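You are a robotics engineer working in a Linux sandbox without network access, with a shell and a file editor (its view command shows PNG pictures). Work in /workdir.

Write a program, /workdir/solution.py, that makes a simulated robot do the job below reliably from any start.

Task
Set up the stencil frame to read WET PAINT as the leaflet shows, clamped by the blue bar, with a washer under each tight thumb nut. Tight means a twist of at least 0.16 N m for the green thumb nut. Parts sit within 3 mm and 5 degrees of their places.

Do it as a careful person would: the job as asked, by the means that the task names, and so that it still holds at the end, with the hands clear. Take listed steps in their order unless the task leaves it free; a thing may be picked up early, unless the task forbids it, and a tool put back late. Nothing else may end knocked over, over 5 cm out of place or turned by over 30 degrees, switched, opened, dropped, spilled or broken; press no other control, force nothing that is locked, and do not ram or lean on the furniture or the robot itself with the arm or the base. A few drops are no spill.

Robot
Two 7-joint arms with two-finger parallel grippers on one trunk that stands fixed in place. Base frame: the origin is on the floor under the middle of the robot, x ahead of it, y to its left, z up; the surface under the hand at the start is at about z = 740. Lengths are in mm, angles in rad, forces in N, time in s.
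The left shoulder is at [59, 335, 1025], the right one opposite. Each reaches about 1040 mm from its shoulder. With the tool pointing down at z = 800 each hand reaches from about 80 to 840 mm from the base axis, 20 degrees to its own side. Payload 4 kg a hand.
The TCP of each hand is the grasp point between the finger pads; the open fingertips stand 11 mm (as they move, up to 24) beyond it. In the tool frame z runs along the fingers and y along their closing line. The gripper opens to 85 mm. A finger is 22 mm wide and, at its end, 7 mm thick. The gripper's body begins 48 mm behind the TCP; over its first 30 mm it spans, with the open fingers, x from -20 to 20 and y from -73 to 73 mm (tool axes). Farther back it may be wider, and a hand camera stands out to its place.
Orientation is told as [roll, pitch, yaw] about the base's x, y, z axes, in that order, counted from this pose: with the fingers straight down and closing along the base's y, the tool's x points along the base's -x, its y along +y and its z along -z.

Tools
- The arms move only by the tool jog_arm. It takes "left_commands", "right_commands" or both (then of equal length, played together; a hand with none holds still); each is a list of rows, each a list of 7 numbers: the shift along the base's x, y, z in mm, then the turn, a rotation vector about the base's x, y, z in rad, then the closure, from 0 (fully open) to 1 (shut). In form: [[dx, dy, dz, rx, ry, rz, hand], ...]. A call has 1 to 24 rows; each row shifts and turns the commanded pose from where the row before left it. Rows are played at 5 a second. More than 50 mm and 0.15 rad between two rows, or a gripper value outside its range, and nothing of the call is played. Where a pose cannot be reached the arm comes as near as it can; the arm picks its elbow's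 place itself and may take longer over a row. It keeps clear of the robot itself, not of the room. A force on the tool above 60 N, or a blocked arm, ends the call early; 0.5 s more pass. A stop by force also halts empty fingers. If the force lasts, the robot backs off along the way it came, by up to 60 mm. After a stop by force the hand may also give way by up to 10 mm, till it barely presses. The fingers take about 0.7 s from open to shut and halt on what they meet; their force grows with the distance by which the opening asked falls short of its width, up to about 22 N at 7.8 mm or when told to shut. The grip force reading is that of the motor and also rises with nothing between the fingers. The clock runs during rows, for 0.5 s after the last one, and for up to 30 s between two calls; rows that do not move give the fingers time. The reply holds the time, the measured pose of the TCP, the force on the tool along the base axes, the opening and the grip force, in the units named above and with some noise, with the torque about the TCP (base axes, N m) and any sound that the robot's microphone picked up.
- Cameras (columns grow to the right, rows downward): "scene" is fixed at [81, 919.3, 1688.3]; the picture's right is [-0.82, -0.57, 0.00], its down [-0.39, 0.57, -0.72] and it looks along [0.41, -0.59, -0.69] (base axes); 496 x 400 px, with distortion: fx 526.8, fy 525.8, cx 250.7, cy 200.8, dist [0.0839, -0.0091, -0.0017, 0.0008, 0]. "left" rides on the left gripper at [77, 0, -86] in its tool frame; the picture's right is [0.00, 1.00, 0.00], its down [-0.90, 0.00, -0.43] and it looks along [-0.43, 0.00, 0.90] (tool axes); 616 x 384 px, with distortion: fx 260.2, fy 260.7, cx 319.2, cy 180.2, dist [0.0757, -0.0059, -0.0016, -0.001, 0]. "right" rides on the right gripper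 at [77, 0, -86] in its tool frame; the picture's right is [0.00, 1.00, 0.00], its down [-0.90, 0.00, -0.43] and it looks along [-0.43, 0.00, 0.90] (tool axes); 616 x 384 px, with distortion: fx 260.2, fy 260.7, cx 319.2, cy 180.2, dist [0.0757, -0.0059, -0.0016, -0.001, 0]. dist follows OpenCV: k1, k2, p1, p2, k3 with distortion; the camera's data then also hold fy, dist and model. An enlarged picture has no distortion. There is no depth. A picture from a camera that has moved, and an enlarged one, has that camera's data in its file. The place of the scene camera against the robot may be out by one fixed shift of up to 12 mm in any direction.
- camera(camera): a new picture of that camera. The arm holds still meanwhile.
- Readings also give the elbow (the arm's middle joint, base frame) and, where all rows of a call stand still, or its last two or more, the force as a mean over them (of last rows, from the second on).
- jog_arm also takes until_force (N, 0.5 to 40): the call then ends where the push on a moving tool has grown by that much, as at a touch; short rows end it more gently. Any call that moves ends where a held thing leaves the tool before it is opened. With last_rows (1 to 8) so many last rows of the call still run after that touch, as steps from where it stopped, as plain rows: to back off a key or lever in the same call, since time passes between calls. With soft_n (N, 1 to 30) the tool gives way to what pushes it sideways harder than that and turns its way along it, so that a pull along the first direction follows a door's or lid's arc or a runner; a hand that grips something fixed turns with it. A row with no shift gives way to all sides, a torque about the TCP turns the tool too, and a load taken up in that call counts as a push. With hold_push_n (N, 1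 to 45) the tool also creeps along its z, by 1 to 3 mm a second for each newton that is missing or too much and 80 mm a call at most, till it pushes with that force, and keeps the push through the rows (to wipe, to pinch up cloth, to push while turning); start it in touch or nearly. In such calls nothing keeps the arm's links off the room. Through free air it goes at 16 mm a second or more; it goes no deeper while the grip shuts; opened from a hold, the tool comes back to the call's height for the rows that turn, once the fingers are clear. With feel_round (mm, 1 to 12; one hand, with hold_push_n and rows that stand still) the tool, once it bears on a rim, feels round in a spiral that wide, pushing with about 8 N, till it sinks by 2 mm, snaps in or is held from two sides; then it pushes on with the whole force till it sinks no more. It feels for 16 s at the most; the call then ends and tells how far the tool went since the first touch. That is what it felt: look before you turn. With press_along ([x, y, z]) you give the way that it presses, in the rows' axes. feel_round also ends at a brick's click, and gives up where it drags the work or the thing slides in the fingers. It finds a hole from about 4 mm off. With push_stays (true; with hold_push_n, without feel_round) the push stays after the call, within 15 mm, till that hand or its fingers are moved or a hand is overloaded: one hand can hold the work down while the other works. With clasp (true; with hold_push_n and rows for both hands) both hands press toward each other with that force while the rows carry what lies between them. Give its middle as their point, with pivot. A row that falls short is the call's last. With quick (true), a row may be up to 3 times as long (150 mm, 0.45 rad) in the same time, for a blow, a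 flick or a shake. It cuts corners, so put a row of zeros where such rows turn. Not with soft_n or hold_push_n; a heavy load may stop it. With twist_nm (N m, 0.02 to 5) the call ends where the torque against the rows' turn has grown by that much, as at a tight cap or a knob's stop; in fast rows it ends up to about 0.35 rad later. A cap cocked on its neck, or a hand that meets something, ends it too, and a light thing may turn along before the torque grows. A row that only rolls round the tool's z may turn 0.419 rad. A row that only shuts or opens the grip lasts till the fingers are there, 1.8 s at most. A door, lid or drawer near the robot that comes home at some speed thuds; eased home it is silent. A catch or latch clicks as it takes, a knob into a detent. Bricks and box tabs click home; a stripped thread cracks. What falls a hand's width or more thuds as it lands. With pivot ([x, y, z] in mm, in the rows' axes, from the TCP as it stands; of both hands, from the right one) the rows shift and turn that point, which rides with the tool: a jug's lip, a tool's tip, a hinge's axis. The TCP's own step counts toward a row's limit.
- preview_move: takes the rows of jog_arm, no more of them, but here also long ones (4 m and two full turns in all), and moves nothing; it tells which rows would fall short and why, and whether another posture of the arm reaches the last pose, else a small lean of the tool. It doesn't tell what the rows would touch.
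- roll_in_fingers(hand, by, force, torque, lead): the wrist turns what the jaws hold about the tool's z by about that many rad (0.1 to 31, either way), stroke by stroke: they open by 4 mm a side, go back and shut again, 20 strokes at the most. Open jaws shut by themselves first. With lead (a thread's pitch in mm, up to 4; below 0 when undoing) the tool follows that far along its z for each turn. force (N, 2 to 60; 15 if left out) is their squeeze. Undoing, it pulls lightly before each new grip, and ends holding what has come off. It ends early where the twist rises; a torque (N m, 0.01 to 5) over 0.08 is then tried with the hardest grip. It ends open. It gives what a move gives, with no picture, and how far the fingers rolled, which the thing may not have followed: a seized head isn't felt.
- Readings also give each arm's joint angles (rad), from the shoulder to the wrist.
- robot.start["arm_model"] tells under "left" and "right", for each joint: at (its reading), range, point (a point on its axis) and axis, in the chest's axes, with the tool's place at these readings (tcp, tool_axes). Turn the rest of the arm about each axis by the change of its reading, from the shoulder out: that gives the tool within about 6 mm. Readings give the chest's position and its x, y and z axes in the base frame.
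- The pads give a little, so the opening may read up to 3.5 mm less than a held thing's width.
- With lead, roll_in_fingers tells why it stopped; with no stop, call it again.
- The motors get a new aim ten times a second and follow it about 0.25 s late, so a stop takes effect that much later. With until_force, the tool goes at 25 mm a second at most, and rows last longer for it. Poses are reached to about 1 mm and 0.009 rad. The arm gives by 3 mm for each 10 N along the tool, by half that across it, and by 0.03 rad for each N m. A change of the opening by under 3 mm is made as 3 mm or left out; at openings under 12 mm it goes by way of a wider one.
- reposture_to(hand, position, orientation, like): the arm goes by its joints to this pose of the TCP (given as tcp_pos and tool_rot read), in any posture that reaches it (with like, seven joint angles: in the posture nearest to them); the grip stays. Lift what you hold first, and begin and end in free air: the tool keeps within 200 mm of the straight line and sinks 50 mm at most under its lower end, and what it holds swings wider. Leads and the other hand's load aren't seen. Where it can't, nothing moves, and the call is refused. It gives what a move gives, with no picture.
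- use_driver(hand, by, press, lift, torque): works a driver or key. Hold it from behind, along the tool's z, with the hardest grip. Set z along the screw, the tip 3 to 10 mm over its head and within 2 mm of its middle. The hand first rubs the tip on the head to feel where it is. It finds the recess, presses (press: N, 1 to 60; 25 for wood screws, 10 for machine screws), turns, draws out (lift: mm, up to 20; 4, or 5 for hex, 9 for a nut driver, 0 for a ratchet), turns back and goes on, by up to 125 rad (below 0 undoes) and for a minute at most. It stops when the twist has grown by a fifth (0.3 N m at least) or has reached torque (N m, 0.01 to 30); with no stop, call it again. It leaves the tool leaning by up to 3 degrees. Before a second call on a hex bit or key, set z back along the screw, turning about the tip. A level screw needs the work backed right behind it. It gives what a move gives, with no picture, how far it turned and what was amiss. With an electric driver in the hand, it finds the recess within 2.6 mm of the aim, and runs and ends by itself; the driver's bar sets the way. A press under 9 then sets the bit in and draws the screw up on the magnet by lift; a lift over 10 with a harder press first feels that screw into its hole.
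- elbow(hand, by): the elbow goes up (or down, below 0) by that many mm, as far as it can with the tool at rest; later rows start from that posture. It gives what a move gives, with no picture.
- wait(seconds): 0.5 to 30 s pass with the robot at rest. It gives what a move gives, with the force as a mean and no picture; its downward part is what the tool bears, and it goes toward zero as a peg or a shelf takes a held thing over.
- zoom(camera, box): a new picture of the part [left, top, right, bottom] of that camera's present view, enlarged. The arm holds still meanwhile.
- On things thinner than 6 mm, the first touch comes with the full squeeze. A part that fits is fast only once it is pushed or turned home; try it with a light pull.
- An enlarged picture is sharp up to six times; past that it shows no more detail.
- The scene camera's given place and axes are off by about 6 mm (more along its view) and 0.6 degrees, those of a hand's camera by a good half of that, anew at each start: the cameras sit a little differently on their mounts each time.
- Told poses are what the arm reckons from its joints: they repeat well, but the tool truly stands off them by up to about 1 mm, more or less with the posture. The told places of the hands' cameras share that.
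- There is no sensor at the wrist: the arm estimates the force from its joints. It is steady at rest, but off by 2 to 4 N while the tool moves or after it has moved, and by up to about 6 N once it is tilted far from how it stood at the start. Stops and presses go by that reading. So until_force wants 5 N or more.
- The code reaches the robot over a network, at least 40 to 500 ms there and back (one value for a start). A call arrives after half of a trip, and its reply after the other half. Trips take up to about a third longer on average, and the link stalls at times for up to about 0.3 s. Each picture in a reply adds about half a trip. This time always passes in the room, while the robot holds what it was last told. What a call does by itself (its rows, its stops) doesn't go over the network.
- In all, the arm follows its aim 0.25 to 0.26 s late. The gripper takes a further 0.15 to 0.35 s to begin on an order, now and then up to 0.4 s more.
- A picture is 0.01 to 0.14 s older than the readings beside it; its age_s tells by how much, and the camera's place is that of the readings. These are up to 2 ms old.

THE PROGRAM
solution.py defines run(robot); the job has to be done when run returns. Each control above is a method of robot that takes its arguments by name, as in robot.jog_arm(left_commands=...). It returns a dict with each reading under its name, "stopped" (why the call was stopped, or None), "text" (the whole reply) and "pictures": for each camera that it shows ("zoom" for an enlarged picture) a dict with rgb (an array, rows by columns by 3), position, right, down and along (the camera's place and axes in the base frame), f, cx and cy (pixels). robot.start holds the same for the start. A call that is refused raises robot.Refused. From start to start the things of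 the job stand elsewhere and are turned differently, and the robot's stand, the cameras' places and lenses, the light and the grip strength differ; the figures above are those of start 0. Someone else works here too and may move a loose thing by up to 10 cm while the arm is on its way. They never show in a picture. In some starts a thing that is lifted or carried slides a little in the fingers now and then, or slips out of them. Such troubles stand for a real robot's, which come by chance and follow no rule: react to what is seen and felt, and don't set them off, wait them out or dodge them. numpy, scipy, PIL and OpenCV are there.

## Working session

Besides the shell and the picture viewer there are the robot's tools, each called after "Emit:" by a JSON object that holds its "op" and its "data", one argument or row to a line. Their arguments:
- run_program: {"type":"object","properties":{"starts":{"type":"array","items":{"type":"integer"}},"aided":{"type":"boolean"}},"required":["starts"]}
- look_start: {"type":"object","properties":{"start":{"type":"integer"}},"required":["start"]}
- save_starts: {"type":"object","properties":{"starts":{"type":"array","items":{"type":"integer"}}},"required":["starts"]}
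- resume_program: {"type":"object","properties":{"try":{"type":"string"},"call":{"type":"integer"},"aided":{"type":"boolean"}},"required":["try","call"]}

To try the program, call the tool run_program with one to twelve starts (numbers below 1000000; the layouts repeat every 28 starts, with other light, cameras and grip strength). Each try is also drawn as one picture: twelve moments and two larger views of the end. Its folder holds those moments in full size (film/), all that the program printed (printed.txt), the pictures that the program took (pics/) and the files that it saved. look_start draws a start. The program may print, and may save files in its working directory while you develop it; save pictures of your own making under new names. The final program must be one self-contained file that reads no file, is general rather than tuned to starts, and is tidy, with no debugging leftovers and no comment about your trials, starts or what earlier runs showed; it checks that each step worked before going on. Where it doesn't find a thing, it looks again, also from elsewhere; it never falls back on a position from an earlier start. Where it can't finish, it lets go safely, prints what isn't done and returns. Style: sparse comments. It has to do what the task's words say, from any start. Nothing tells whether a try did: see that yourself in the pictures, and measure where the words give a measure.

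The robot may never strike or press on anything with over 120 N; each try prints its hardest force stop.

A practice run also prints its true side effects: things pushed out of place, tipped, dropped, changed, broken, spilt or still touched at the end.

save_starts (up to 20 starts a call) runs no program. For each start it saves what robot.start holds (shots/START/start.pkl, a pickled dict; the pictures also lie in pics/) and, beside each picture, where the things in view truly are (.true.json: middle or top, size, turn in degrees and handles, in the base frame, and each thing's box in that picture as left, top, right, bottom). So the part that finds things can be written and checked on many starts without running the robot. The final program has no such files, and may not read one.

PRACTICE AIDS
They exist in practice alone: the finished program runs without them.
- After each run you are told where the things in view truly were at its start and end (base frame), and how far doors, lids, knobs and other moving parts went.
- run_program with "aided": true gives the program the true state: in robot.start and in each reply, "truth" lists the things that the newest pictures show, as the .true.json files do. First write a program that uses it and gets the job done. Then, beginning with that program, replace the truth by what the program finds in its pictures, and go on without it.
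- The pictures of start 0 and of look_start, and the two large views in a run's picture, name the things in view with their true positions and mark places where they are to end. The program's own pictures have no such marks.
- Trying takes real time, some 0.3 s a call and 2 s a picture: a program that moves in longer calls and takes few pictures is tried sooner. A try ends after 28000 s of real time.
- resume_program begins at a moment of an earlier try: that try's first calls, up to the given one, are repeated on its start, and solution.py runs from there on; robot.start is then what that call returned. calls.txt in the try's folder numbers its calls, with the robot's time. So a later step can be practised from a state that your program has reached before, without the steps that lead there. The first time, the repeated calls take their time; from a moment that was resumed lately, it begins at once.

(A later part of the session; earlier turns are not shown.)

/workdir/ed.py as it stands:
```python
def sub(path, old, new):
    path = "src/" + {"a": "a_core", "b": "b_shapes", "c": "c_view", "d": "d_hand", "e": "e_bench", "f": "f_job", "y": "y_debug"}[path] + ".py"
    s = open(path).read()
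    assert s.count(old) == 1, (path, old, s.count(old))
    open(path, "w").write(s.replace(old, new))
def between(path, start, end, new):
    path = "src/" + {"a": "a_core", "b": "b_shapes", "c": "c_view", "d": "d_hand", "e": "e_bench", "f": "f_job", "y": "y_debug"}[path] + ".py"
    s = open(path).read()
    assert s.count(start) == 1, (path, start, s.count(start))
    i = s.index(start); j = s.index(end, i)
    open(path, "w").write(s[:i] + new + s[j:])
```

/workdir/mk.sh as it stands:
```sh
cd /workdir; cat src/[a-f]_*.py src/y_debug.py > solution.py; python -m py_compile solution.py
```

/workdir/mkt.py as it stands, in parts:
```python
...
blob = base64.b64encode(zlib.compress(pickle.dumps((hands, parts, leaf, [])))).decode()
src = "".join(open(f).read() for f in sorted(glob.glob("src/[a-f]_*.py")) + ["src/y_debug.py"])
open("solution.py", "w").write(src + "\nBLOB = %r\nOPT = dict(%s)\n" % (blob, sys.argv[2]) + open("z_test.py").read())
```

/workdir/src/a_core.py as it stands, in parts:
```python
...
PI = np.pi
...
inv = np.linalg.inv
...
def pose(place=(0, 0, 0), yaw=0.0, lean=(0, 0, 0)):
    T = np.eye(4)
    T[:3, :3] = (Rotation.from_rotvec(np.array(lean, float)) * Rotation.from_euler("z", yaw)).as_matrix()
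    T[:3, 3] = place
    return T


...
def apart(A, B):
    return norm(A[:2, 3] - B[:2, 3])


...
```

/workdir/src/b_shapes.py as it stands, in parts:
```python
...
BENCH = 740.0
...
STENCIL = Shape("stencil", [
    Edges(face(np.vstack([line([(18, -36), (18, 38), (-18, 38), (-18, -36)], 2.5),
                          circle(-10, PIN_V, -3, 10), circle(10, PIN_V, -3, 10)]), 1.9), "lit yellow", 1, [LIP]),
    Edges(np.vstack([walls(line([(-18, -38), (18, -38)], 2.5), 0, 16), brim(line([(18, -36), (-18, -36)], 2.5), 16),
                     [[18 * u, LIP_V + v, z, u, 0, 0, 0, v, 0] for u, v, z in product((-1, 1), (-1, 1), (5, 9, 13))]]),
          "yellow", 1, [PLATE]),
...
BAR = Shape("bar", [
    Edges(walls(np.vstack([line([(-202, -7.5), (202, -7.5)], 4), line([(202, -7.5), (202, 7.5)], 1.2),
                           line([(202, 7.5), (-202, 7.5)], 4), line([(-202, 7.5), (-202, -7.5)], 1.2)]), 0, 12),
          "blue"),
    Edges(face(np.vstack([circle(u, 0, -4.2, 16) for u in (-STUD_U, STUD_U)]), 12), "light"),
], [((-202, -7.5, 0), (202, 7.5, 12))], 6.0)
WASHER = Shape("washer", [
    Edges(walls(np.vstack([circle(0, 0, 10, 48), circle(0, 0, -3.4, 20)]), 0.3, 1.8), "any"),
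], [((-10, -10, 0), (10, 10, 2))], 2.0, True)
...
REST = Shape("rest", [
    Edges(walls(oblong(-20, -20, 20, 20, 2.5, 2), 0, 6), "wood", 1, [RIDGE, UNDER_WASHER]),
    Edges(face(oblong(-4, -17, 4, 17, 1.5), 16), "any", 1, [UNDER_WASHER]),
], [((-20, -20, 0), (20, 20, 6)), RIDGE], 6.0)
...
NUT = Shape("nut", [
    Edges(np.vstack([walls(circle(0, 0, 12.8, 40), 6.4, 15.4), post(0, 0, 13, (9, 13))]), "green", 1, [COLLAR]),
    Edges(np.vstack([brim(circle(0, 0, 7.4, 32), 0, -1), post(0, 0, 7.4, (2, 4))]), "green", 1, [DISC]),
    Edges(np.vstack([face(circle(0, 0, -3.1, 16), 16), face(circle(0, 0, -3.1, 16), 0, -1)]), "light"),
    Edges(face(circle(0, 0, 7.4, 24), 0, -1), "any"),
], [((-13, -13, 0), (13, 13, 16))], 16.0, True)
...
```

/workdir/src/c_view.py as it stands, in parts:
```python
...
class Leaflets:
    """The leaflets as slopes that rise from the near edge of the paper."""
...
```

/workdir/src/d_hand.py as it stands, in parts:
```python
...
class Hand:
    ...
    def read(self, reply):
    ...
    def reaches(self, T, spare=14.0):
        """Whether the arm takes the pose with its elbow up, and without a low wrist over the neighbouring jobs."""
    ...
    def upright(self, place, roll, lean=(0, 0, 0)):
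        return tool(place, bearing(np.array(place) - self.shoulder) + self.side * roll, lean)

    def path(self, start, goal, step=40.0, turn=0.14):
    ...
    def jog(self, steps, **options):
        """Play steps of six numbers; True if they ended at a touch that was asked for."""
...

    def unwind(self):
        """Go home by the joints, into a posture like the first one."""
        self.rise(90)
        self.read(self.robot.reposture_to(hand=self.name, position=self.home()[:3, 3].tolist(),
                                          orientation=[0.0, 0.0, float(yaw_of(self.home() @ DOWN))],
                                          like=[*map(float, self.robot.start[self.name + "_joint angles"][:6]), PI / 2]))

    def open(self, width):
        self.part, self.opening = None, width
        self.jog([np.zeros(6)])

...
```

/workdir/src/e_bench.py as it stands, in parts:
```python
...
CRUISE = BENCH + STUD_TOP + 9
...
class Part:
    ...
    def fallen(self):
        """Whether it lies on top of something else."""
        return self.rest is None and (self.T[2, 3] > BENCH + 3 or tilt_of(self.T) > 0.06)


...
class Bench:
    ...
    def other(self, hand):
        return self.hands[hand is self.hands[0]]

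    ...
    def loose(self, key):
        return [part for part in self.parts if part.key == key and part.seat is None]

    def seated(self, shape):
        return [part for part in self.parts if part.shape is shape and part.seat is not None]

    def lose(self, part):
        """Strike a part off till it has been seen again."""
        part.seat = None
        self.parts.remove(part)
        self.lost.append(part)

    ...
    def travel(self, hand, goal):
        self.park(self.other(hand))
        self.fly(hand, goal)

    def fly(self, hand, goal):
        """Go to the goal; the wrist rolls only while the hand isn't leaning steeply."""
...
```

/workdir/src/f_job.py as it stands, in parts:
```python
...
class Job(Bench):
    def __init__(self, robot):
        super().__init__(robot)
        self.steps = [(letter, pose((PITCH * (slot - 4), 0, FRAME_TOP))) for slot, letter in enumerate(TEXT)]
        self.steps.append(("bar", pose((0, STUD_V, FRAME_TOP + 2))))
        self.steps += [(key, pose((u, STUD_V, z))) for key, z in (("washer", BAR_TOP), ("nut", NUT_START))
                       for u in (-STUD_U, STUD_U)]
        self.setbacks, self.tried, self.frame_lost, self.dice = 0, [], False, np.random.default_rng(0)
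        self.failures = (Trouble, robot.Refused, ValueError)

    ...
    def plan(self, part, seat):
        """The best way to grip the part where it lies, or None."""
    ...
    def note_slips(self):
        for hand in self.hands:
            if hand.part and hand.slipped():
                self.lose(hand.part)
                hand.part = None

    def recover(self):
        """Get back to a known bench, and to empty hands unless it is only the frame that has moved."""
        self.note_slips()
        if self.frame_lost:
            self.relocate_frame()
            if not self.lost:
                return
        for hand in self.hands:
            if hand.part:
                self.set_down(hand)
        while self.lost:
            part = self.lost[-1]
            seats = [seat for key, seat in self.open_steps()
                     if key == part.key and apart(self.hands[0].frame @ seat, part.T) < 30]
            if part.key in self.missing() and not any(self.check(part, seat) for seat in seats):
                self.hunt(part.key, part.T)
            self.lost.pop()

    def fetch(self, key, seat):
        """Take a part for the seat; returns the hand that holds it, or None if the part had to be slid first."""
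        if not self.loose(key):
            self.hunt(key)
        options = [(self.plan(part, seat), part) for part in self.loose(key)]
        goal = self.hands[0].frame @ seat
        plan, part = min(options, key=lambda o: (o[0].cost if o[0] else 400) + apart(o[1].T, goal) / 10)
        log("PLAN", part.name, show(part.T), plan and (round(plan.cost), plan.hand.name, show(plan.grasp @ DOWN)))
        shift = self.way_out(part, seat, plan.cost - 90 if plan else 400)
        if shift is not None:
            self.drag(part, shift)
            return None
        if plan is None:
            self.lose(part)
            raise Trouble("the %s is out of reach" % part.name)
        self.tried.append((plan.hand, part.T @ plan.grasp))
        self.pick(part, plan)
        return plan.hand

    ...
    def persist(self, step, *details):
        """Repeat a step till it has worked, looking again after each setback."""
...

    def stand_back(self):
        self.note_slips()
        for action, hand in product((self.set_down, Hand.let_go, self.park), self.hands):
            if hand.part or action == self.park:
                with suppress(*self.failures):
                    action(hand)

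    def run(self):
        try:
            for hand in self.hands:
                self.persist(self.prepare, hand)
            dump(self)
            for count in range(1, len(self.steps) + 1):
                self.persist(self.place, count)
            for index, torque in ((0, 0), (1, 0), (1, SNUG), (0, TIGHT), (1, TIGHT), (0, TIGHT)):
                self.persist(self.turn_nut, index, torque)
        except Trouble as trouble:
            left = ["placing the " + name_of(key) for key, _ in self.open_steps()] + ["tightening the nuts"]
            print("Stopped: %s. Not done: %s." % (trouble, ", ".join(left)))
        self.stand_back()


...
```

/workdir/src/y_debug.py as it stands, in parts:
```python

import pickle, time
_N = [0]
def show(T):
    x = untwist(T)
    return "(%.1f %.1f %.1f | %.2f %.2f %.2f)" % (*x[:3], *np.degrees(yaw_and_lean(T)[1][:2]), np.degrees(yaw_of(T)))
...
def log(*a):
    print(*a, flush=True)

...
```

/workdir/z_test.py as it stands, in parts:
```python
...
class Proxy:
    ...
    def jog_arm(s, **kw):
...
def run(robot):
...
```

View /workdir/runs/046_start42/film.png

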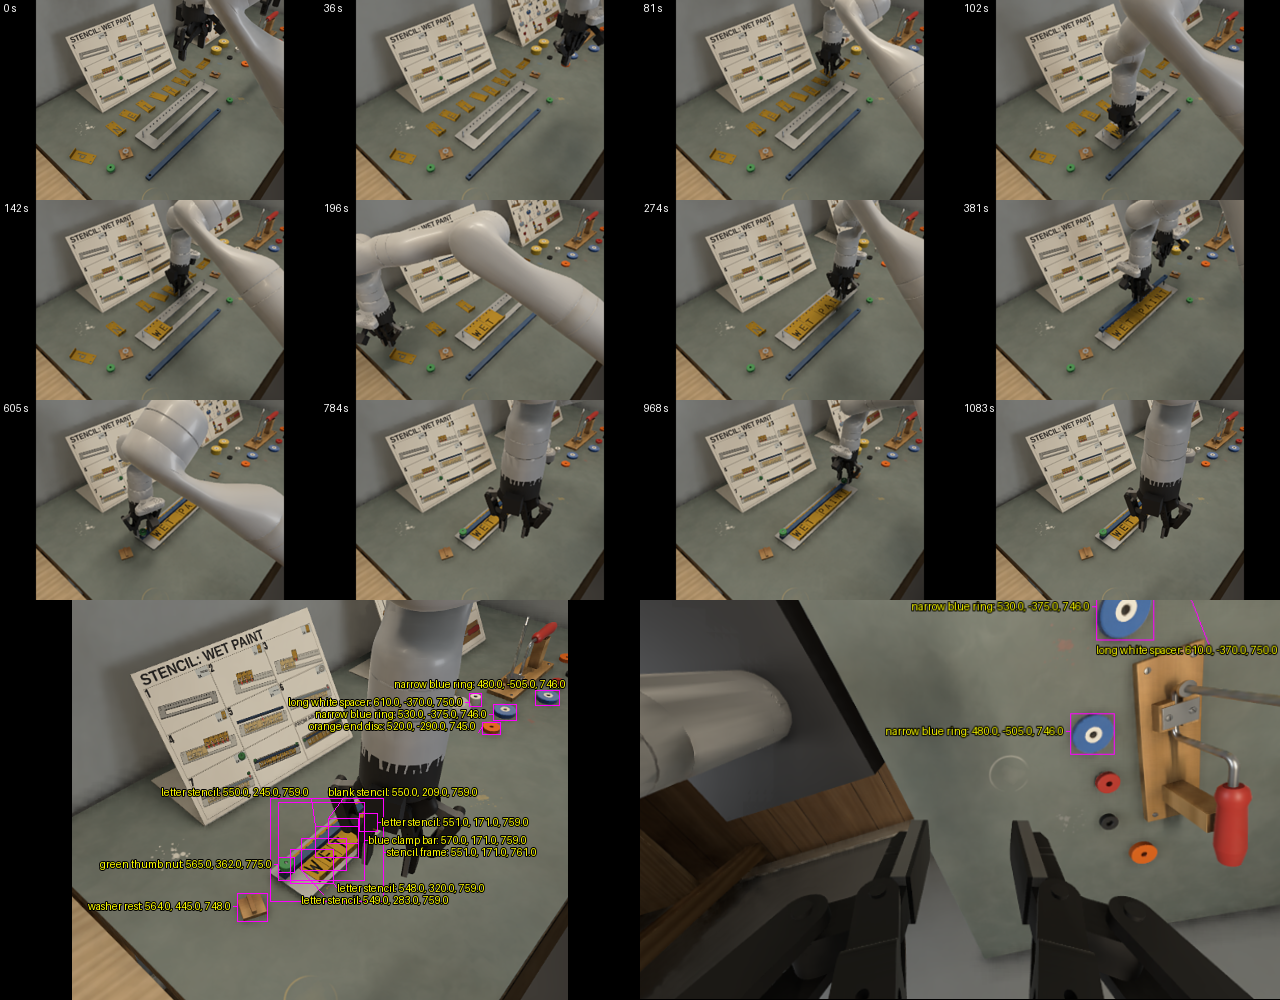

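```bash
cd /workdir && cat > e2.py <<'EOF'
from ed import *
between("f", "    def stand_back(self):", "    def run(self):", '''    def stand_back(self):
        """Empty the hands, and take them back to where they began."""
        self.note_slips()
        for action, hand in product((self.set_down, Hand.let_go), self.hands):
            if hand.part:
                with suppress(*self.failures):
                    action(hand)
        for goal, hand in product((Hand.home, Hand.first_pose), self.hands):
            with suppress(*self.failures):
                self.fly(hand, goal(hand))

''')
sub("d", '''    def unwind(self):''', '''    def first_pose(self):
        return self.upright(self.robot.start[self.name + "_tcp_pos"], 0.4)

    def unwind(self):''')
sub("f", '''        while self.lost:
            part = self.lost[-1]
''', '''        while self.lost or self.doubted:
            if not self.lost:
                self.lose(self.doubted.pop())
            part = self.lost[-1]
''')
sub("f", '''        self.tried.append((plan.hand, part.T @ plan.grasp))
''', '''        if part.shape is STENCIL and part.fallen():  # lifting it may unseat those that it lies on
            self.doubted = [other for other in self.seated(STENCIL) if apart(other.T, part.T) < 80]
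        self.tried.append((plan.hand, part.T @ plan.grasp))
''')
sub("f", '''        self.setbacks, self.tried, self.frame_lost, self.dice = 0, [], False, np.random.default_rng(0)
''', '''        self.tried, self.doubted, self.frame_lost = [], [], False
        self.setbacks, self.dice = 0, np.random.default_rng(0)
''')
s = open("src/y_debug.py").read()
s = s.replace("import pickle, time\n", '''import pickle, time, builtins
def print(*a, **k):
    with open("log.txt", "a") as f: builtins.print(*a, file=f)
    if str(a[0]).startswith(("TROUBLE", "Stopped")): builtins.print(*a, flush=True)
''')
open("src/y_debug.py", "w").write(s)
EOF
python e2.py && sh mk.sh && cat z_test.py src/z_test.py 2>/dev/null | head -120; cat mkt.py; ls runs/046_start42 | grep -v "^n[0-9]"
```

```text
import base64, zlib
class Proxy:
    """Opens the fingers during a carry, as a stand-in for a slip."""
    def __init__(s, robot): s.robot, s.after, s.truth = robot, None, None
    def __getattr__(s, name): return getattr(s.robot, name)
    def camera(s, **kw):
        r = s.robot.camera(**kw); s.truth = r.get("truth"); return r
    def jog_arm(s, **kw):
        key = s.after and s.after[0] + "_commands"
        if key in kw:
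            rows = kw[key]
            if s.after[1] < len(rows) - 1:
                rows = [r[:6] + [0.5 if k >= s.after[1] else r[6]] for k, r in enumerate(rows)][:s.after[1] + 4]
                s.robot.jog_arm(**{key: rows}); s.after = None
                print("DROPPED", flush=True)
                return s.robot.jog_arm(**{key: [[0, 0, 0, 0, 0, 0, 1.0]]})
            s.after[1] -= len(rows) - 1
        return s.robot.jog_arm(**kw)
class Test(Job):
    def insert(self, hand, seat):
        part = hand.part
        if self.drops[part.key] and not part.tipped:
            n = self.drops[part.key].pop(0)
            if n == "back":
                goal = hand.frame @ raised(seat, CRUISE + 6 - BENCH - seat[2, 3]) @ inv(hand.grip)
                self.travel(hand, goal); raise Trouble("test: put it back")
            if n is not None: self.robot.after = [hand.name, n]
        super().insert(hand, seat)
    def record(self, part):
        if part.family in ("nut", "washer"):
            near = [(t["name"], t["centre"], t["size"]) for t in self.robot.truth or [] if part.family in t["name"] and norm(np.array(t["centre"][:2]) - part.T[:2, 3]) < 40]
            print("RECORD", part.kind, show(part.T), near, flush=True)
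        super().record(part)
def run(robot):
    global TRIES
    TRIES = OPT.get("tries", 30)
    hands, parts, leaf, _ = pickle.loads(zlib.decompress(base64.b64decode(BLOB)))
    def init(self, robot, name):
        vars(self).update(hands[name == "right"]); self.forearm = 314.5; self.part = self.view = None; self.robot = robot
    Hand.__init__ = init
    proxy = Proxy(robot); job = Test(proxy)
    reply = robot.wait(seconds=0.5)
    for h in job.hands: h.read(reply); h.opening = 0.0
    SH = {"rest": REST, "stencil": STENCIL, "bar": BAR, "washer": WASHER, "nut": NUT}
    job.parts = [Part(SH[n], T, key if n == "stencil" else None, rest) for n, T, key, rest in parts]
    job.leaflets = Leaflets.__new__(Leaflets); vars(job.leaflets).update(leaf)
    real = Leaflets.__init__
    Leaflets.__init__ = lambda self, charts: vars(self).update(leaf)
    for key, seat in job.steps[:OPT.get("done", 10)]:
        part = job.loose(key)[0]; part.seat = seat; part.T = job.hands[0].frame @ seat
    job.drops = {"washer": list(OPT.get("washer", [])), "nut": list(OPT.get("nut", []))}
    job.whim = lambda: job.dice.uniform(0, 10 * max(0, min(job.setbacks, 3) - 1))
    try:
        for count in range(11, OPT.get("upto", 14) + 1):
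            job.persist(job.place, count)
        if OPT.get("tighten"):
            for index, torque in ((0, 0), (1, 0), (1, SNUG), (0, TIGHT), (1, TIGHT), (0, TIGHT)):
                job.persist(job.turn_nut, index, torque)
    except Trouble as trouble:
        print("Stopped", trouble)
    job.stand_back()
import sys, pickle, base64, glob, zlib
import numpy as np
# usage: mkt.py rundir "python options"
hands, parts, leaf, charts = pickle.load(open(sys.argv[1] + "/state.pkl", "rb"))
blob = base64.b64encode(zlib.compress(pickle.dumps((hands, parts, leaf, [])))).decode()
src = "".join(open(f).read() for f in sorted(glob.glob("src/[a-f]_*.py")) + ["src/y_debug.py"])
open("solution.py", "w").write(src + "\nBLOB = %r\nOPT = dict(%s)\n" % (blob, sys.argv[2]) + open("z_test.py").read())
calls.txt
film
film.png
pics
printed.txt
solution.py
state.pkl
```

```bash
cd /workdir && grep -n "PLAN" runs/046_start42/printed.txt | cut -c1-120; sed -n 1,400p runs/046_start42/calls.txt | cut -c1-110 | awk 'NR>=195 && NR<=262'
```

```text
24:PLAN W stencil (671.4 18.0 739.4 | -0.33 0.50 -81.40) (3, 'left', '(0.0 -37.0 28.8 | 0.00 0.00 180.00)')
42:PLAN E stencil (686.9 314.0 739.3 | -0.21 0.57 -77.12) (-1, 'left', '(0.0 -37.0 28.8 | 0.00 0.00 180.00)')
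60:PLAN T stencil (663.0 96.6 739.7 | -0.39 0.77 -89.25) (0, 'left', '(0.0 -37.0 28.8 | 0.00 0.00 180.00)')
78:PLAN blank stencil (676.5 158.5 739.0 | -0.49 0.59 -75.70) (-1, 'left', '(0.0 -37.0 28.8 | 0.00 0.00 180.00)')
96:PLAN P stencil (658.7 545.2 739.7 | -0.07 0.00 114.24) (1, 'left', '(0.0 -37.0 28.8 | 0.00 0.00 180.00)')
114:PLAN A stencil (685.4 -51.9 739.6 | -0.09 0.44 -100.14) (0, 'left', '(0.0 -37.0 28.8 | 0.00 0.00 180.00)')
132:PLAN I stencil (677.8 237.6 739.2 | -0.08 0.77 -91.93) (-1, 'left', '(0.0 -37.0 28.8 | 0.00 0.00 180.00)')
150:PLAN N stencil (674.8 395.0 739.3 | 0.14 0.58 -91.13) (0, 'left', '(0.0 -37.0 28.8 | 0.00 0.00 180.00)')
168:PLAN T stencil (672.6 -155.8 739.6 | 0.29 -0.02 5.20) (2, 'right', '(0.0 -37.0 28.8 | 0.00 0.00 180.00)')
186:PLAN bar (445.2 265.9 739.4 | 0.07 -0.00 89.79) (-6, 'left', '(0.0 0.0 28.8 | 0.00 0.00 0.00)')
211:PLAN washer (564.6 445.5 755.9 | 0.01 -0.03 63.27) (2, 'left', '(0.0 0.0 20.6 | 0.00 0.00 -90.00)')
229:PLAN washer (582.6 -122.0 756.1 | -0.07 0.01 101.95) (5, 'right', '(0.0 0.0 20.6 | 0.00 0.00 90.00)')
247:PLAN nut (554.7 517.1 740.7 | 0.04 -0.03 -0.00) (4, 'left', '(0.0 0.0 27.8 | 0.00 0.00 60.00)')
268:PLAN nut (440.6 -7.3 740.6 | -0.02 -0.06 0.00) (5, 'right', '(0.0 0.0 27.8 | 0.00 0.00 -60.00)')
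195 223.8 s jog_arm
196 225.3 s jog_arm
197 226.7 s jog_arm
198 227.9 s jog_arm
199 229.3 s jog_arm
200 231.5 s jog_arm
201 231.6 s camera
202 233.4 s jog_arm
203 234.2 s jog_arm
204 235.0 s jog_arm
205 235.8 s jog_arm
206 237.2 s jog_arm
207 237.2 s camera
208 238.2 s jog_arm
209 239.0 s jog_arm
210 239.8 s jog_arm
211 240.6 s jog_arm
212 241.4 s jog_arm
213 242.2 s jog_arm
214 243.0 s jog_arm
215 243.1 s camera
216 245.1 s jog_arm
217 245.2 s camera
218 246.6 s jog_arm
219 247.8 s jog_arm
220 247.8 s camera
221 249.0 s jog_arm
222 250.8 s jog_arm
223 250.9 s camera
224 252.0 s jog_arm
225 253.6 s jog_arm
226 255.0 s jog_arm
227 256.2 s jog_arm
228 257.4 s jog_arm
229 259.2 s jog_arm
230 259.3 s camera
231 261.1 s jog_arm
232 262.0 s jog_arm
233 263.4 s jog_arm
234 263.5 s camera
235 264.6 s jog_arm
236 265.5 s jog_arm
237 266.2 s jog_arm
238 267.2 s jog_arm
239 267.9 s jog_arm
240 268.9 s jog_arm
241 269.0 s camera
242 271.0 s jog_arm
243 271.1 s camera
244 272.5 s jog_arm
245 273.7 s jog_arm
246 273.8 s camera
247 275.1 s jog_arm
248 277.7 s jog_arm
249 277.8 s camera
250 278.9 s jog_arm
251 280.5 s jog_arm
252 281.9 s jog_arm
253 283.1 s jog_arm
254 284.5 s jog_arm
255 287.1 s jog_arm
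256 287.2 s camera
257 288.9 s jog_arm
258 289.7 s jog_arm
259 290.5 s jog_arm
260 291.9 s jog_arm
261 292.0 s camera
262 293.2 s jog_arm
```

```bash
cd /workdir && cat > z_test2.py <<'EOF'
import base64, zlib
class Test(Job):
    def insert(self, hand, seat):
        part = hand.part
        if self.drops:
            u, v, yaw = self.drops.pop(0)
            goal = hand.frame @ pose((u, v, CRUISE - BENCH), yaw) @ inv(hand.grip)
            if not hand.reaches(goal):
                goal = hand.frame @ pose((u, v, CRUISE - BENCH), yaw + PI) @ inv(hand.grip)
            self.travel(hand, goal)
            self.robot.jog_arm(**{hand.name + "_commands": [[0, 0, 0, 0, 0, 0, 0.5]] * 3})
            print("TROUBLE DROPPED", part.name, u, v, yaw)
            hand.jog([np.zeros(6)] * 4)
        super().insert(hand, seat)
    def record(self, part):
        log("RECORD", part.kind, repr(part.key), show(inv(self.hands[0].frame) @ part.T))
        super().record(part)
    def check(self, part, seat, hand=None):
        ok = super().check(part, seat, hand)
        log("CHECK", part.name, ok)
        return ok
def run(robot):
    global TRIES
    TRIES = OPT.get("tries", 30)
    hands, parts, leaf, _ = pickle.loads(zlib.decompress(base64.b64decode(BLOB)))
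    def init(self, robot, name):
        vars(self).update(hands[name == "right"]); self.part = self.view = None; self.robot = robot
    Hand.__init__ = init
    Hand.first_pose = lambda self: self.upright((490, 240 * self.side, 1040), 0.4)
    job = Test(robot)
    reply = robot.wait(seconds=0.5)
    for h in job.hands: h.read(reply); h.opening = 0.0
    SH = {"rest": REST, "stencil": STENCIL, "bar": BAR, "washer": WASHER, "nut": NUT}
    job.parts = [Part(SH[n], T, key if n == "stencil" else None, rest) for n, T, key, rest in parts]
    job.leaflets = Leaflets.__new__(Leaflets); vars(job.leaflets).update(leaf)
    Leaflets.__init__ = lambda self, charts: vars(self).update(leaf)
    for key, seat in job.steps[:OPT["done"]]:
        part = min(job.loose(key), key=lambda p: apart(p.T, job.hands[0].frame @ seat)); part.seat = seat; part.T = job.hands[0].frame @ seat
    job.drops = list(OPT["drops"])
    job.whim = lambda: job.dice.uniform(0, 10 * max(0, min(job.setbacks, 3) - 1))
    try:
        for count in range(OPT["done"] + 1, OPT["upto"] + 1):
            job.persist(job.place, count)
    except Trouble as trouble:
        print("Stopped", trouble)
    job.stand_back()
EOF
sed 's/z_test.py/z_test2.py/' mkt.py > mkt2.py
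python mkt2.py runs/046_start42 "done=7, upto=10, drops=[(-74,0,0.3),(-30,20,1.2),(20,-30,2.5),(-120,35,-1.0),(100,10,0.6)]"
```

```text
(no output)
```

Emit:
{"op": "resume_program", "data": {
  "try": "runs/046_start42",
  "call": 249
}}

```text
start 42: the program ran to its end; ended at 1981 s after 1265 calls; force stops 0; side effects: none; picture: runs/047_start42/film.png
truly, at the start (base frame, mm): stencil frame middle [552.0, 171.0, 761.0], turned -89.0 degrees; letter stencil middle [670.0, 18.0, 748.0], turned -81.0 degrees; letter stencil middle [685.0, 314.0, 748.0], turned -77.0 degrees; letter stencil middle [672.0, -156.0, 748.0], turned 5.0 degrees; blank stencil middle [675.0, 158.0, 748.0], turned -75.0 degrees; letter stencil middle [658.0, 545.0, 748.0], turned 114.0 degrees; letter stencil middle [684.0, -52.0, 748.0], turned -100.0 degrees; letter stencil middle [676.0, 237.0, 748.0], turned -92.0 degrees; letter stencil middle [673.0, 395.0, 748.0], turned -91.0 degrees; letter stencil middle [662.0, 95.0, 748.0], turned -89.0 degrees; blue clamp bar middle [444.0, 265.0, 746.0], turned -90.0 degrees; steel washer middle [564.0, 446.0, 757.0], turned 63.0 degrees; steel washer middle [582.0, -123.0, 757.0], turned 102.0 degrees; green thumb nut middle [554.0, 517.0, 748.0], turned 120.0 degrees; green thumb nut middle [440.0, -8.0, 748.0], turned -173.0 degrees; washer rest middle [582.0, -123.0, 748.0], turned -78.0 degrees
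truly, at the end (base frame, mm): stencil frame middle [552.0, 171.0, 761.0], turned -89.0 degrees; letter stencil middle [548.0, 320.0, 759.0], turned -89.0 degrees; letter stencil middle [549.0, 283.0, 759.0], turned -88.0 degrees; letter stencil middle [672.0, -156.0, 748.0], turned 5.0 degrees; blank stencil middle [550.0, 209.0, 759.0], turned -88.0 degrees; letter stencil middle [551.0, 171.0, 759.0], turned -89.0 degrees; letter stencil middle [552.0, 135.0, 759.0], turned -89.0 degrees; letter stencil middle [554.0, 98.0, 759.0], turned -89.0 degrees; letter stencil middle [550.0, 245.0, 770.0], turned -71.0 degrees; letter stencil middle [550.0, 245.0, 759.0], turned -89.0 degrees; blue clamp bar middle [444.0, 265.0, 746.0], turned -90.0 degrees; steel washer middle [564.0, 446.0, 757.0], turned 63.0 degrees; steel washer middle [582.0, -123.0, 757.0], turned 102.0 degrees; green thumb nut middle [554.0, 517.0, 748.0], turned 120.0 degrees; green thumb nut middle [440.0, -8.0, 748.0], turned -173.0 degrees; orange end disc middle [520.0, -290.0, 745.0], turned 90.0 degrees
TROUBLE DROPPED N stencil -74 0 0.3
TROUBLE Trouble the N stencil has left the fingers
TROUBLE Trouble the N stencil is nowhere to be seen
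TROUBLE Trouble the N stencil is nowhere to be seen
TROUBLE Trouble the N stencil is nowhere to be seen
TROUBLE Trouble the N stencil is nowhere to be seen
TROUBLE Trouble the N stencil is nowhere to be seen
TROUBLE Trouble the N stencil is nowhere to be seen
TROUBLE Trouble the N stencil is nowhere to be seen
TROUBLE Trouble the N stencil is nowhere to be seen
TROUBLE Trouble the N stencil is nowhere to be seen
TROUBLE Trouble the N stencil is nowhere to be seen
TROUBLE Trouble the N stencil is nowhere to be seen
TROUBLE Trouble the N stencil is nowhere to be seen
TROUBLE Trouble the N stencil is nowhere to be seen
TROUBLE Trouble the N stencil is nowhere to be seen
TROUBLE Trouble the N stencil is nowhere to be seen
TROUBLE Trouble the N stencil is nowhere to be seen
TROUBLE Trouble the N stencil is nowhere to be seen
TROUBLE Trouble the N stencil is nowhere to be seen
TROUBLE Trouble the N stencil is nowhere to be seen
TROUBLE Trouble the N stencil is nowhere to be seen
TROUBLE Trouble the N stencil is nowhere to be seen
TROUBLE Trouble the N stencil is nowhere to be seen
TROUBLE Trouble the N stencil is nowhere to be seen
TROUBLE Trouble the N stencil is nowhere to be seen
TROUBLE Trouble the N stencil is nowhere to be seen
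TROUBLE Trouble the N stencil is nowhere to be seen
TROUBLE Trouble the N stencil is nowhere to be seen
TROUBLE Trouble the N stencil is nowhere to be seen
TROUBLE Trouble the N stencil is nowhere to be seen
Stopped the N stencil is nowhere to be seen
```

```bash
cd /workdir && sh mk.sh; head -60 runs/047_start42/log.txt | cut -c1-160; ls runs/047_start42/pics | head -30
```

```text
PLAN N stencil (674.8 395.0 739.3 | 0.14 0.58 -91.13) (-3, 'left', '(0.0 -37.0 28.8 | 0.00 0.00 180.00)')
  #1 examine l stencil q0.95 s0.96 (673.4 394.7 739.7 | -0.26 -0.08 -91.44)
  pick (-0.2 0.1 0.7 | 0.20 -0.37 0.27) 2.0
TROUBLE DROPPED N stencil -74 0 0.3
HELD N stencil width 0.0 of 2.0 at [550.5 245.5 791.9] before [550.2 245.4 792.4] None
TROUBLE Trouble the N stencil has left the fingers
  #2 examine l rest q0.27 s1.00 (471.8 703.7 740.1 | 0.03 -0.05 -82.33)
  #3 examine l rest q0.16 s1.00 (456.9 698.3 739.9 | 0.02 0.04 7.55)
  #4 examine l rest q0.33 s1.00 (459.9 701.5 739.7 | -0.45 0.13 158.64)
  #5 examine r rest q0.20 s1.00 (521.2 -291.2 740.3 | -0.00 -0.07 137.18)
  #6 examine r rest q0.23 s1.00 (520.6 -290.0 740.2 | 0.01 0.02 -39.73)
  #7 examine l rest q0.21 s1.00 (456.8 700.0 740.1 | -0.04 -0.03 174.98)
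  #8 examine l rest q0.30 s1.00 (521.2 -289.3 740.0 | 0.08 -0.13 -48.86)
  #9 examine r rest q0.18 s1.00 (521.6 -290.4 740.3 | -0.03 -0.00 138.64)
  #10 examine r rest q0.20 s1.00 (521.7 -289.8 740.2 | -0.05 -0.07 -21.59)
TROUBLE Trouble the N stencil is nowhere to be seen
  #11 examine l rest q0.27 s1.00 (472.0 703.7 740.2 | 0.11 -0.12 97.51)
  #12 examine l rest q0.16 s1.00 (456.6 698.7 739.9 | 0.01 0.03 -172.80)
  #13 examine l rest q0.35 s1.00 (460.1 701.6 739.7 | -0.39 0.09 158.83)
  #14 examine r rest q0.17 s1.00 (521.7 -291.3 740.1 | 0.01 0.03 119.07)
  #15 examine r rest q0.20 s0.99 (520.8 -289.7 740.0 | -0.02 -0.02 -53.74)
  #16 examine l rest q0.17 s1.00 (457.2 700.9 740.1 | -0.03 0.02 175.49)
  #17 examine l rest q0.31 s1.00 (521.0 -289.8 740.1 | -0.10 0.04 128.68)
  #18 examine r rest q0.16 s1.00 (521.6 -290.1 740.3 | 0.02 -0.05 132.69)
  #19 examine r rest q0.23 s1.00 (522.0 -290.1 740.3 | 0.04 -0.09 -175.07)
TROUBLE Trouble the N stencil is nowhere to be seen
  #20 examine l rest q0.28 s1.00 (471.9 703.8 740.1 | 0.07 -0.08 97.36)
  #21 examine l rest q0.15 s1.00 (456.7 699.8 740.0 | -0.02 0.00 -3.00)
  #22 examine l rest q0.31 s1.00 (460.1 701.3 739.8 | -0.44 0.09 -21.28)
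  #23 examine r rest q0.22 s1.00 (521.9 -291.6 740.3 | -0.07 -0.10 134.46)
  #24 examine r rest q0.23 s1.00 (520.7 -289.5 740.0 | -0.02 -0.01 137.62)
  #25 examine l rest q0.21 s1.00 (457.0 699.8 740.1 | -0.03 -0.06 175.18)
  #26 examine l rest q0.27 s1.00 (521.4 -289.6 740.0 | 0.04 -0.13 -48.83)
  #27 examine r rest q0.24 s1.00 (521.2 -290.0 740.4 | 0.07 0.17 -111.68)
  #28 examine r rest q0.26 s1.00 (522.5 -290.0 740.4 | -0.11 -0.12 164.71)
TROUBLE Trouble the N stencil is nowhere to be seen
  #29 examine l rest q0.29 s1.00 (472.1 703.2 740.1 | 0.06 -0.15 -82.58)
  #30 examine l rest q0.18 s1.00 (456.7 698.3 740.0 | -0.08 0.08 6.99)
  #31 examine l rest q0.33 s1.00 (460.2 701.2 739.8 | -0.45 0.05 158.75)
  #32 examine r rest q0.20 s1.00 (521.7 -291.2 740.2 | 0.01 0.04 135.68)
  #33 examine r rest q0.19 s1.00 (520.6 -289.4 740.1 | -0.04 0.04 143.76)
  #34 examine l rest q0.19 s1.00 (457.5 698.8 740.0 | -0.04 0.02 3.49)
  #35 examine l rest q0.28 s1.00 (521.0 -289.3 740.1 | 0.00 -0.08 130.60)
  #36 examine r rest q0.16 s1.00 (521.6 -289.9 740.3 | -0.04 0.03 126.93)
  #37 examine r rest q0.17 s1.00 (521.2 -290.7 739.7 | -0.03 0.02 128.81)
  #38 examine r rest q0.17 s1.00 (521.1 -290.6 739.8 | -0.00 0.08 128.90)
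TROUBLE Trouble the N stencil is nowhere to be seen
  #39 examine l rest q0.28 s1.00 (472.1 703.4 740.1 | 0.06 -0.16 97.40)
  #40 examine l rest q0.15 s1.00 (473.6 699.3 740.0 | -0.02 -0.01 1.92)
  #41 examine l rest q0.25 s1.00 (459.6 700.4 740.0 | 0.02 0.23 -111.95)
  #42 examine r rest q0.21 s1.00 (522.0 -291.3 740.4 | -0.11 -0.02 102.44)
  #43 examine r rest q0.19 s1.00 (520.4 -289.5 740.1 | 0.01 0.06 -38.77)
  #44 examine l rest q0.21 s1.00 (456.9 699.8 740.1 | -0.02 0.01 -4.64)
  #45 examine l rest q0.27 s1.00 (521.2 -289.7 740.1 | 0.02 -0.11 130.05)
  #46 examine r rest q0.16 s1.00 (521.9 -289.6 740.3 | -0.08 0.00 133.18)
  #47 examine r rest q0.22 s1.00 (522.5 -289.7 740.3 | -0.03 -0.09 159.89)
  #48 examine r rest q0.21 s1.00 (522.5 -289.7 740.2 | -0.02 -0.09 157.25)
TROUBLE Trouble the N stencil is nowhere to be seen
  #49 examine l rest q0.28 s1.00 (471.9 703.6 740.1 | 0.06 -0.14 97.46)
  #50 examine l rest q0.16 s1.00 (456.9 698.6 739.9 | -0.03 0.09 -173.27)
1001_left.json
1001_left.png
1002_zoom.json
1002_zoom.png
1004_left.json
1004_left.png
1007_right.json
1007_right.png
1008_zoom.json
1008_zoom.png
1010_right.json
1010_right.png
1011_zoom.json
1011_zoom.png
1012_zoom.json
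1012_zoom.png
1015_left.json
1015_left.png
1017_left.json
1017_left.png
1018_zoom.json
1018_zoom.png
1021_left.json
1021_left.png
1023_left.json
1023_left.png
1024_zoom.json
1024_zoom.png
1026_left.json
1026_left.png
```

```bash
cd /workdir && ls runs/047_start42/pics/*.png | xargs -n1 basename | sort -n | awk -F_ '$1>249' | head -8; python - <<'EOF'
import glob,cv2,numpy as np,os
fs=sorted([f for f in glob.glob("runs/047_start42/pics/*_left.png") if int(os.path.basename(f).split("_")[0])>249],key=lambda f:int(os.path.basename(f).split("_")[0]))[1:5]
ims=[cv2.resize(cv2.imread(f),None,fx=1.5,fy=1.5,interpolation=cv2.INTER_CUBIC) for f in fs]
print(fs)
cv2.imwrite("/tmp/a.jpg",np.vstack([np.hstack(ims[:2]),np.hstack(ims[2:])]))
EOF
cat tb.py
```

```text
284_left.png
286_left.png
297_left.png
299_left.png
300_zoom.png
302_left.png
305_left.png
306_zoom.png
['runs/047_start42/pics/286_left.png', 'runs/047_start42/pics/297_left.png', 'runs/047_start42/pics/299_left.png', 'runs/047_start42/pics/302_left.png']
import pickle, glob, sys, time
import numpy as np
for f in sorted(glob.glob("src/[a-f]_*.py")) + ["src/y_debug.py"]: exec(open(f).read())
SH = {"rest": REST, "stencil": STENCIL, "bar": BAR, "washer": WASHER, "nut": NUT}
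def state(path):
    hands, parts, leaf, charts = pickle.load(open(path, "rb"))
    class R: pass
    job = Job.__new__(Job)
    real = Hand.__init__
    def init(self, robot, name): vars(self).update(hands[name == "right"]); self.forearm = 314.5; self.part = self.view = None; self.robot = None
    Hand.__init__ = init
    R.Refused = KeyError; Job.__init__(job, R)
    Hand.__init__ = real
    job.parts = []
    for name, T, key, rest in parts:
        job.parts.append(Part(SH[name], T, key if name == "stencil" else None, rest))
    job.charts = []
    for picture, T, tint, *_ in charts:
        h = job.hands[0]; h.width = 0; v = View(picture, h); v.T, v.tint = T, tint
        job.charts.append(Chart(v, h.frame))
    job.leaflets = Leaflets(job.charts)
    job.pics = charts
    return job
def drawmap(job, k=0.4):
    im = np.full((int(760 * k), int(1360 * k), 3), 255, np.uint8)
    f = lambda p: (int((720 - p[1]) * k), int((960 - p[0]) * k))
    for y, x in zip(Chart.YS, job.leaflets.front):
        if np.isfinite(x): cv2.line(im, f((x, y)), f((960, y)), (200, 200, 200), 2)
    def poly(T, box, col):
        (a, b, _), (c, d, _) = box
        cv2.polylines(im, [np.array([f(p) for p in apply(T, [(a, b, 0), (c, b, 0), (c, d, 0), (a, d, 0)])])], True, col, 1)
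    for box in frame_shape().boxes: poly(job.hands[0].frame, box, (90, 90, 90))
    for p in job.parts:
        for T, box in p.solids(): poly(T, box, {"stencil": (0, 140, 220), "bar": (255, 0, 0), "nut": (0, 160, 0), "washer": (0, 0, 0)}[p.shape.name])
        if p.shape is STENCIL: cv2.putText(im, p.key, f(p.T[:3, 3] + (-8, 8, 0)), 0, 0.4, (0, 0, 0))
    return im
if __name__ == "__main__":
    ims = []
    for path in sorted(glob.glob("runs/026_start*/state.pkl")):
        job = state(path); name = path.split("start")[1].split("/")[0]
        im = drawmap(job); cv2.putText(im, name, (5, 20), 0, 0.7, (0, 0, 0)); ims.append(im)
        print(name, "shoulder", np.round(job.hands[0].shoulder), round(job.hands[0].span), round(job.hands[0].wrist))
        for key, seat in job.steps:
            t = time.time(); plan, part = min([(job.plan(p, seat), p) for p in job.loose(key)], key=lambda o: (o[0].cost if o[0] else 400) + apart(o[1].T, job.hands[0].frame @ seat) / 10)
            if plan is None or plan.cost > 45: print("   ", repr(key), show(part.T), plan and (round(plan.cost), plan.hand.name, show(plan.grasp @ DOWN), bool(job.seat_for(plan.hand, part.shape, plan.grip, seat))), "%.1fs" % (time.time() - t))
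            part.seat = seat; part.T = job.hands[0].frame @ seat
    while len(ims) % 3: ims.append(ims[0] * 0)
    cv2.imwrite("/tmp/a.png", np.vstack([np.hstack(ims[i:i + 3]) for i in range(0, len(ims), 3)]))
```

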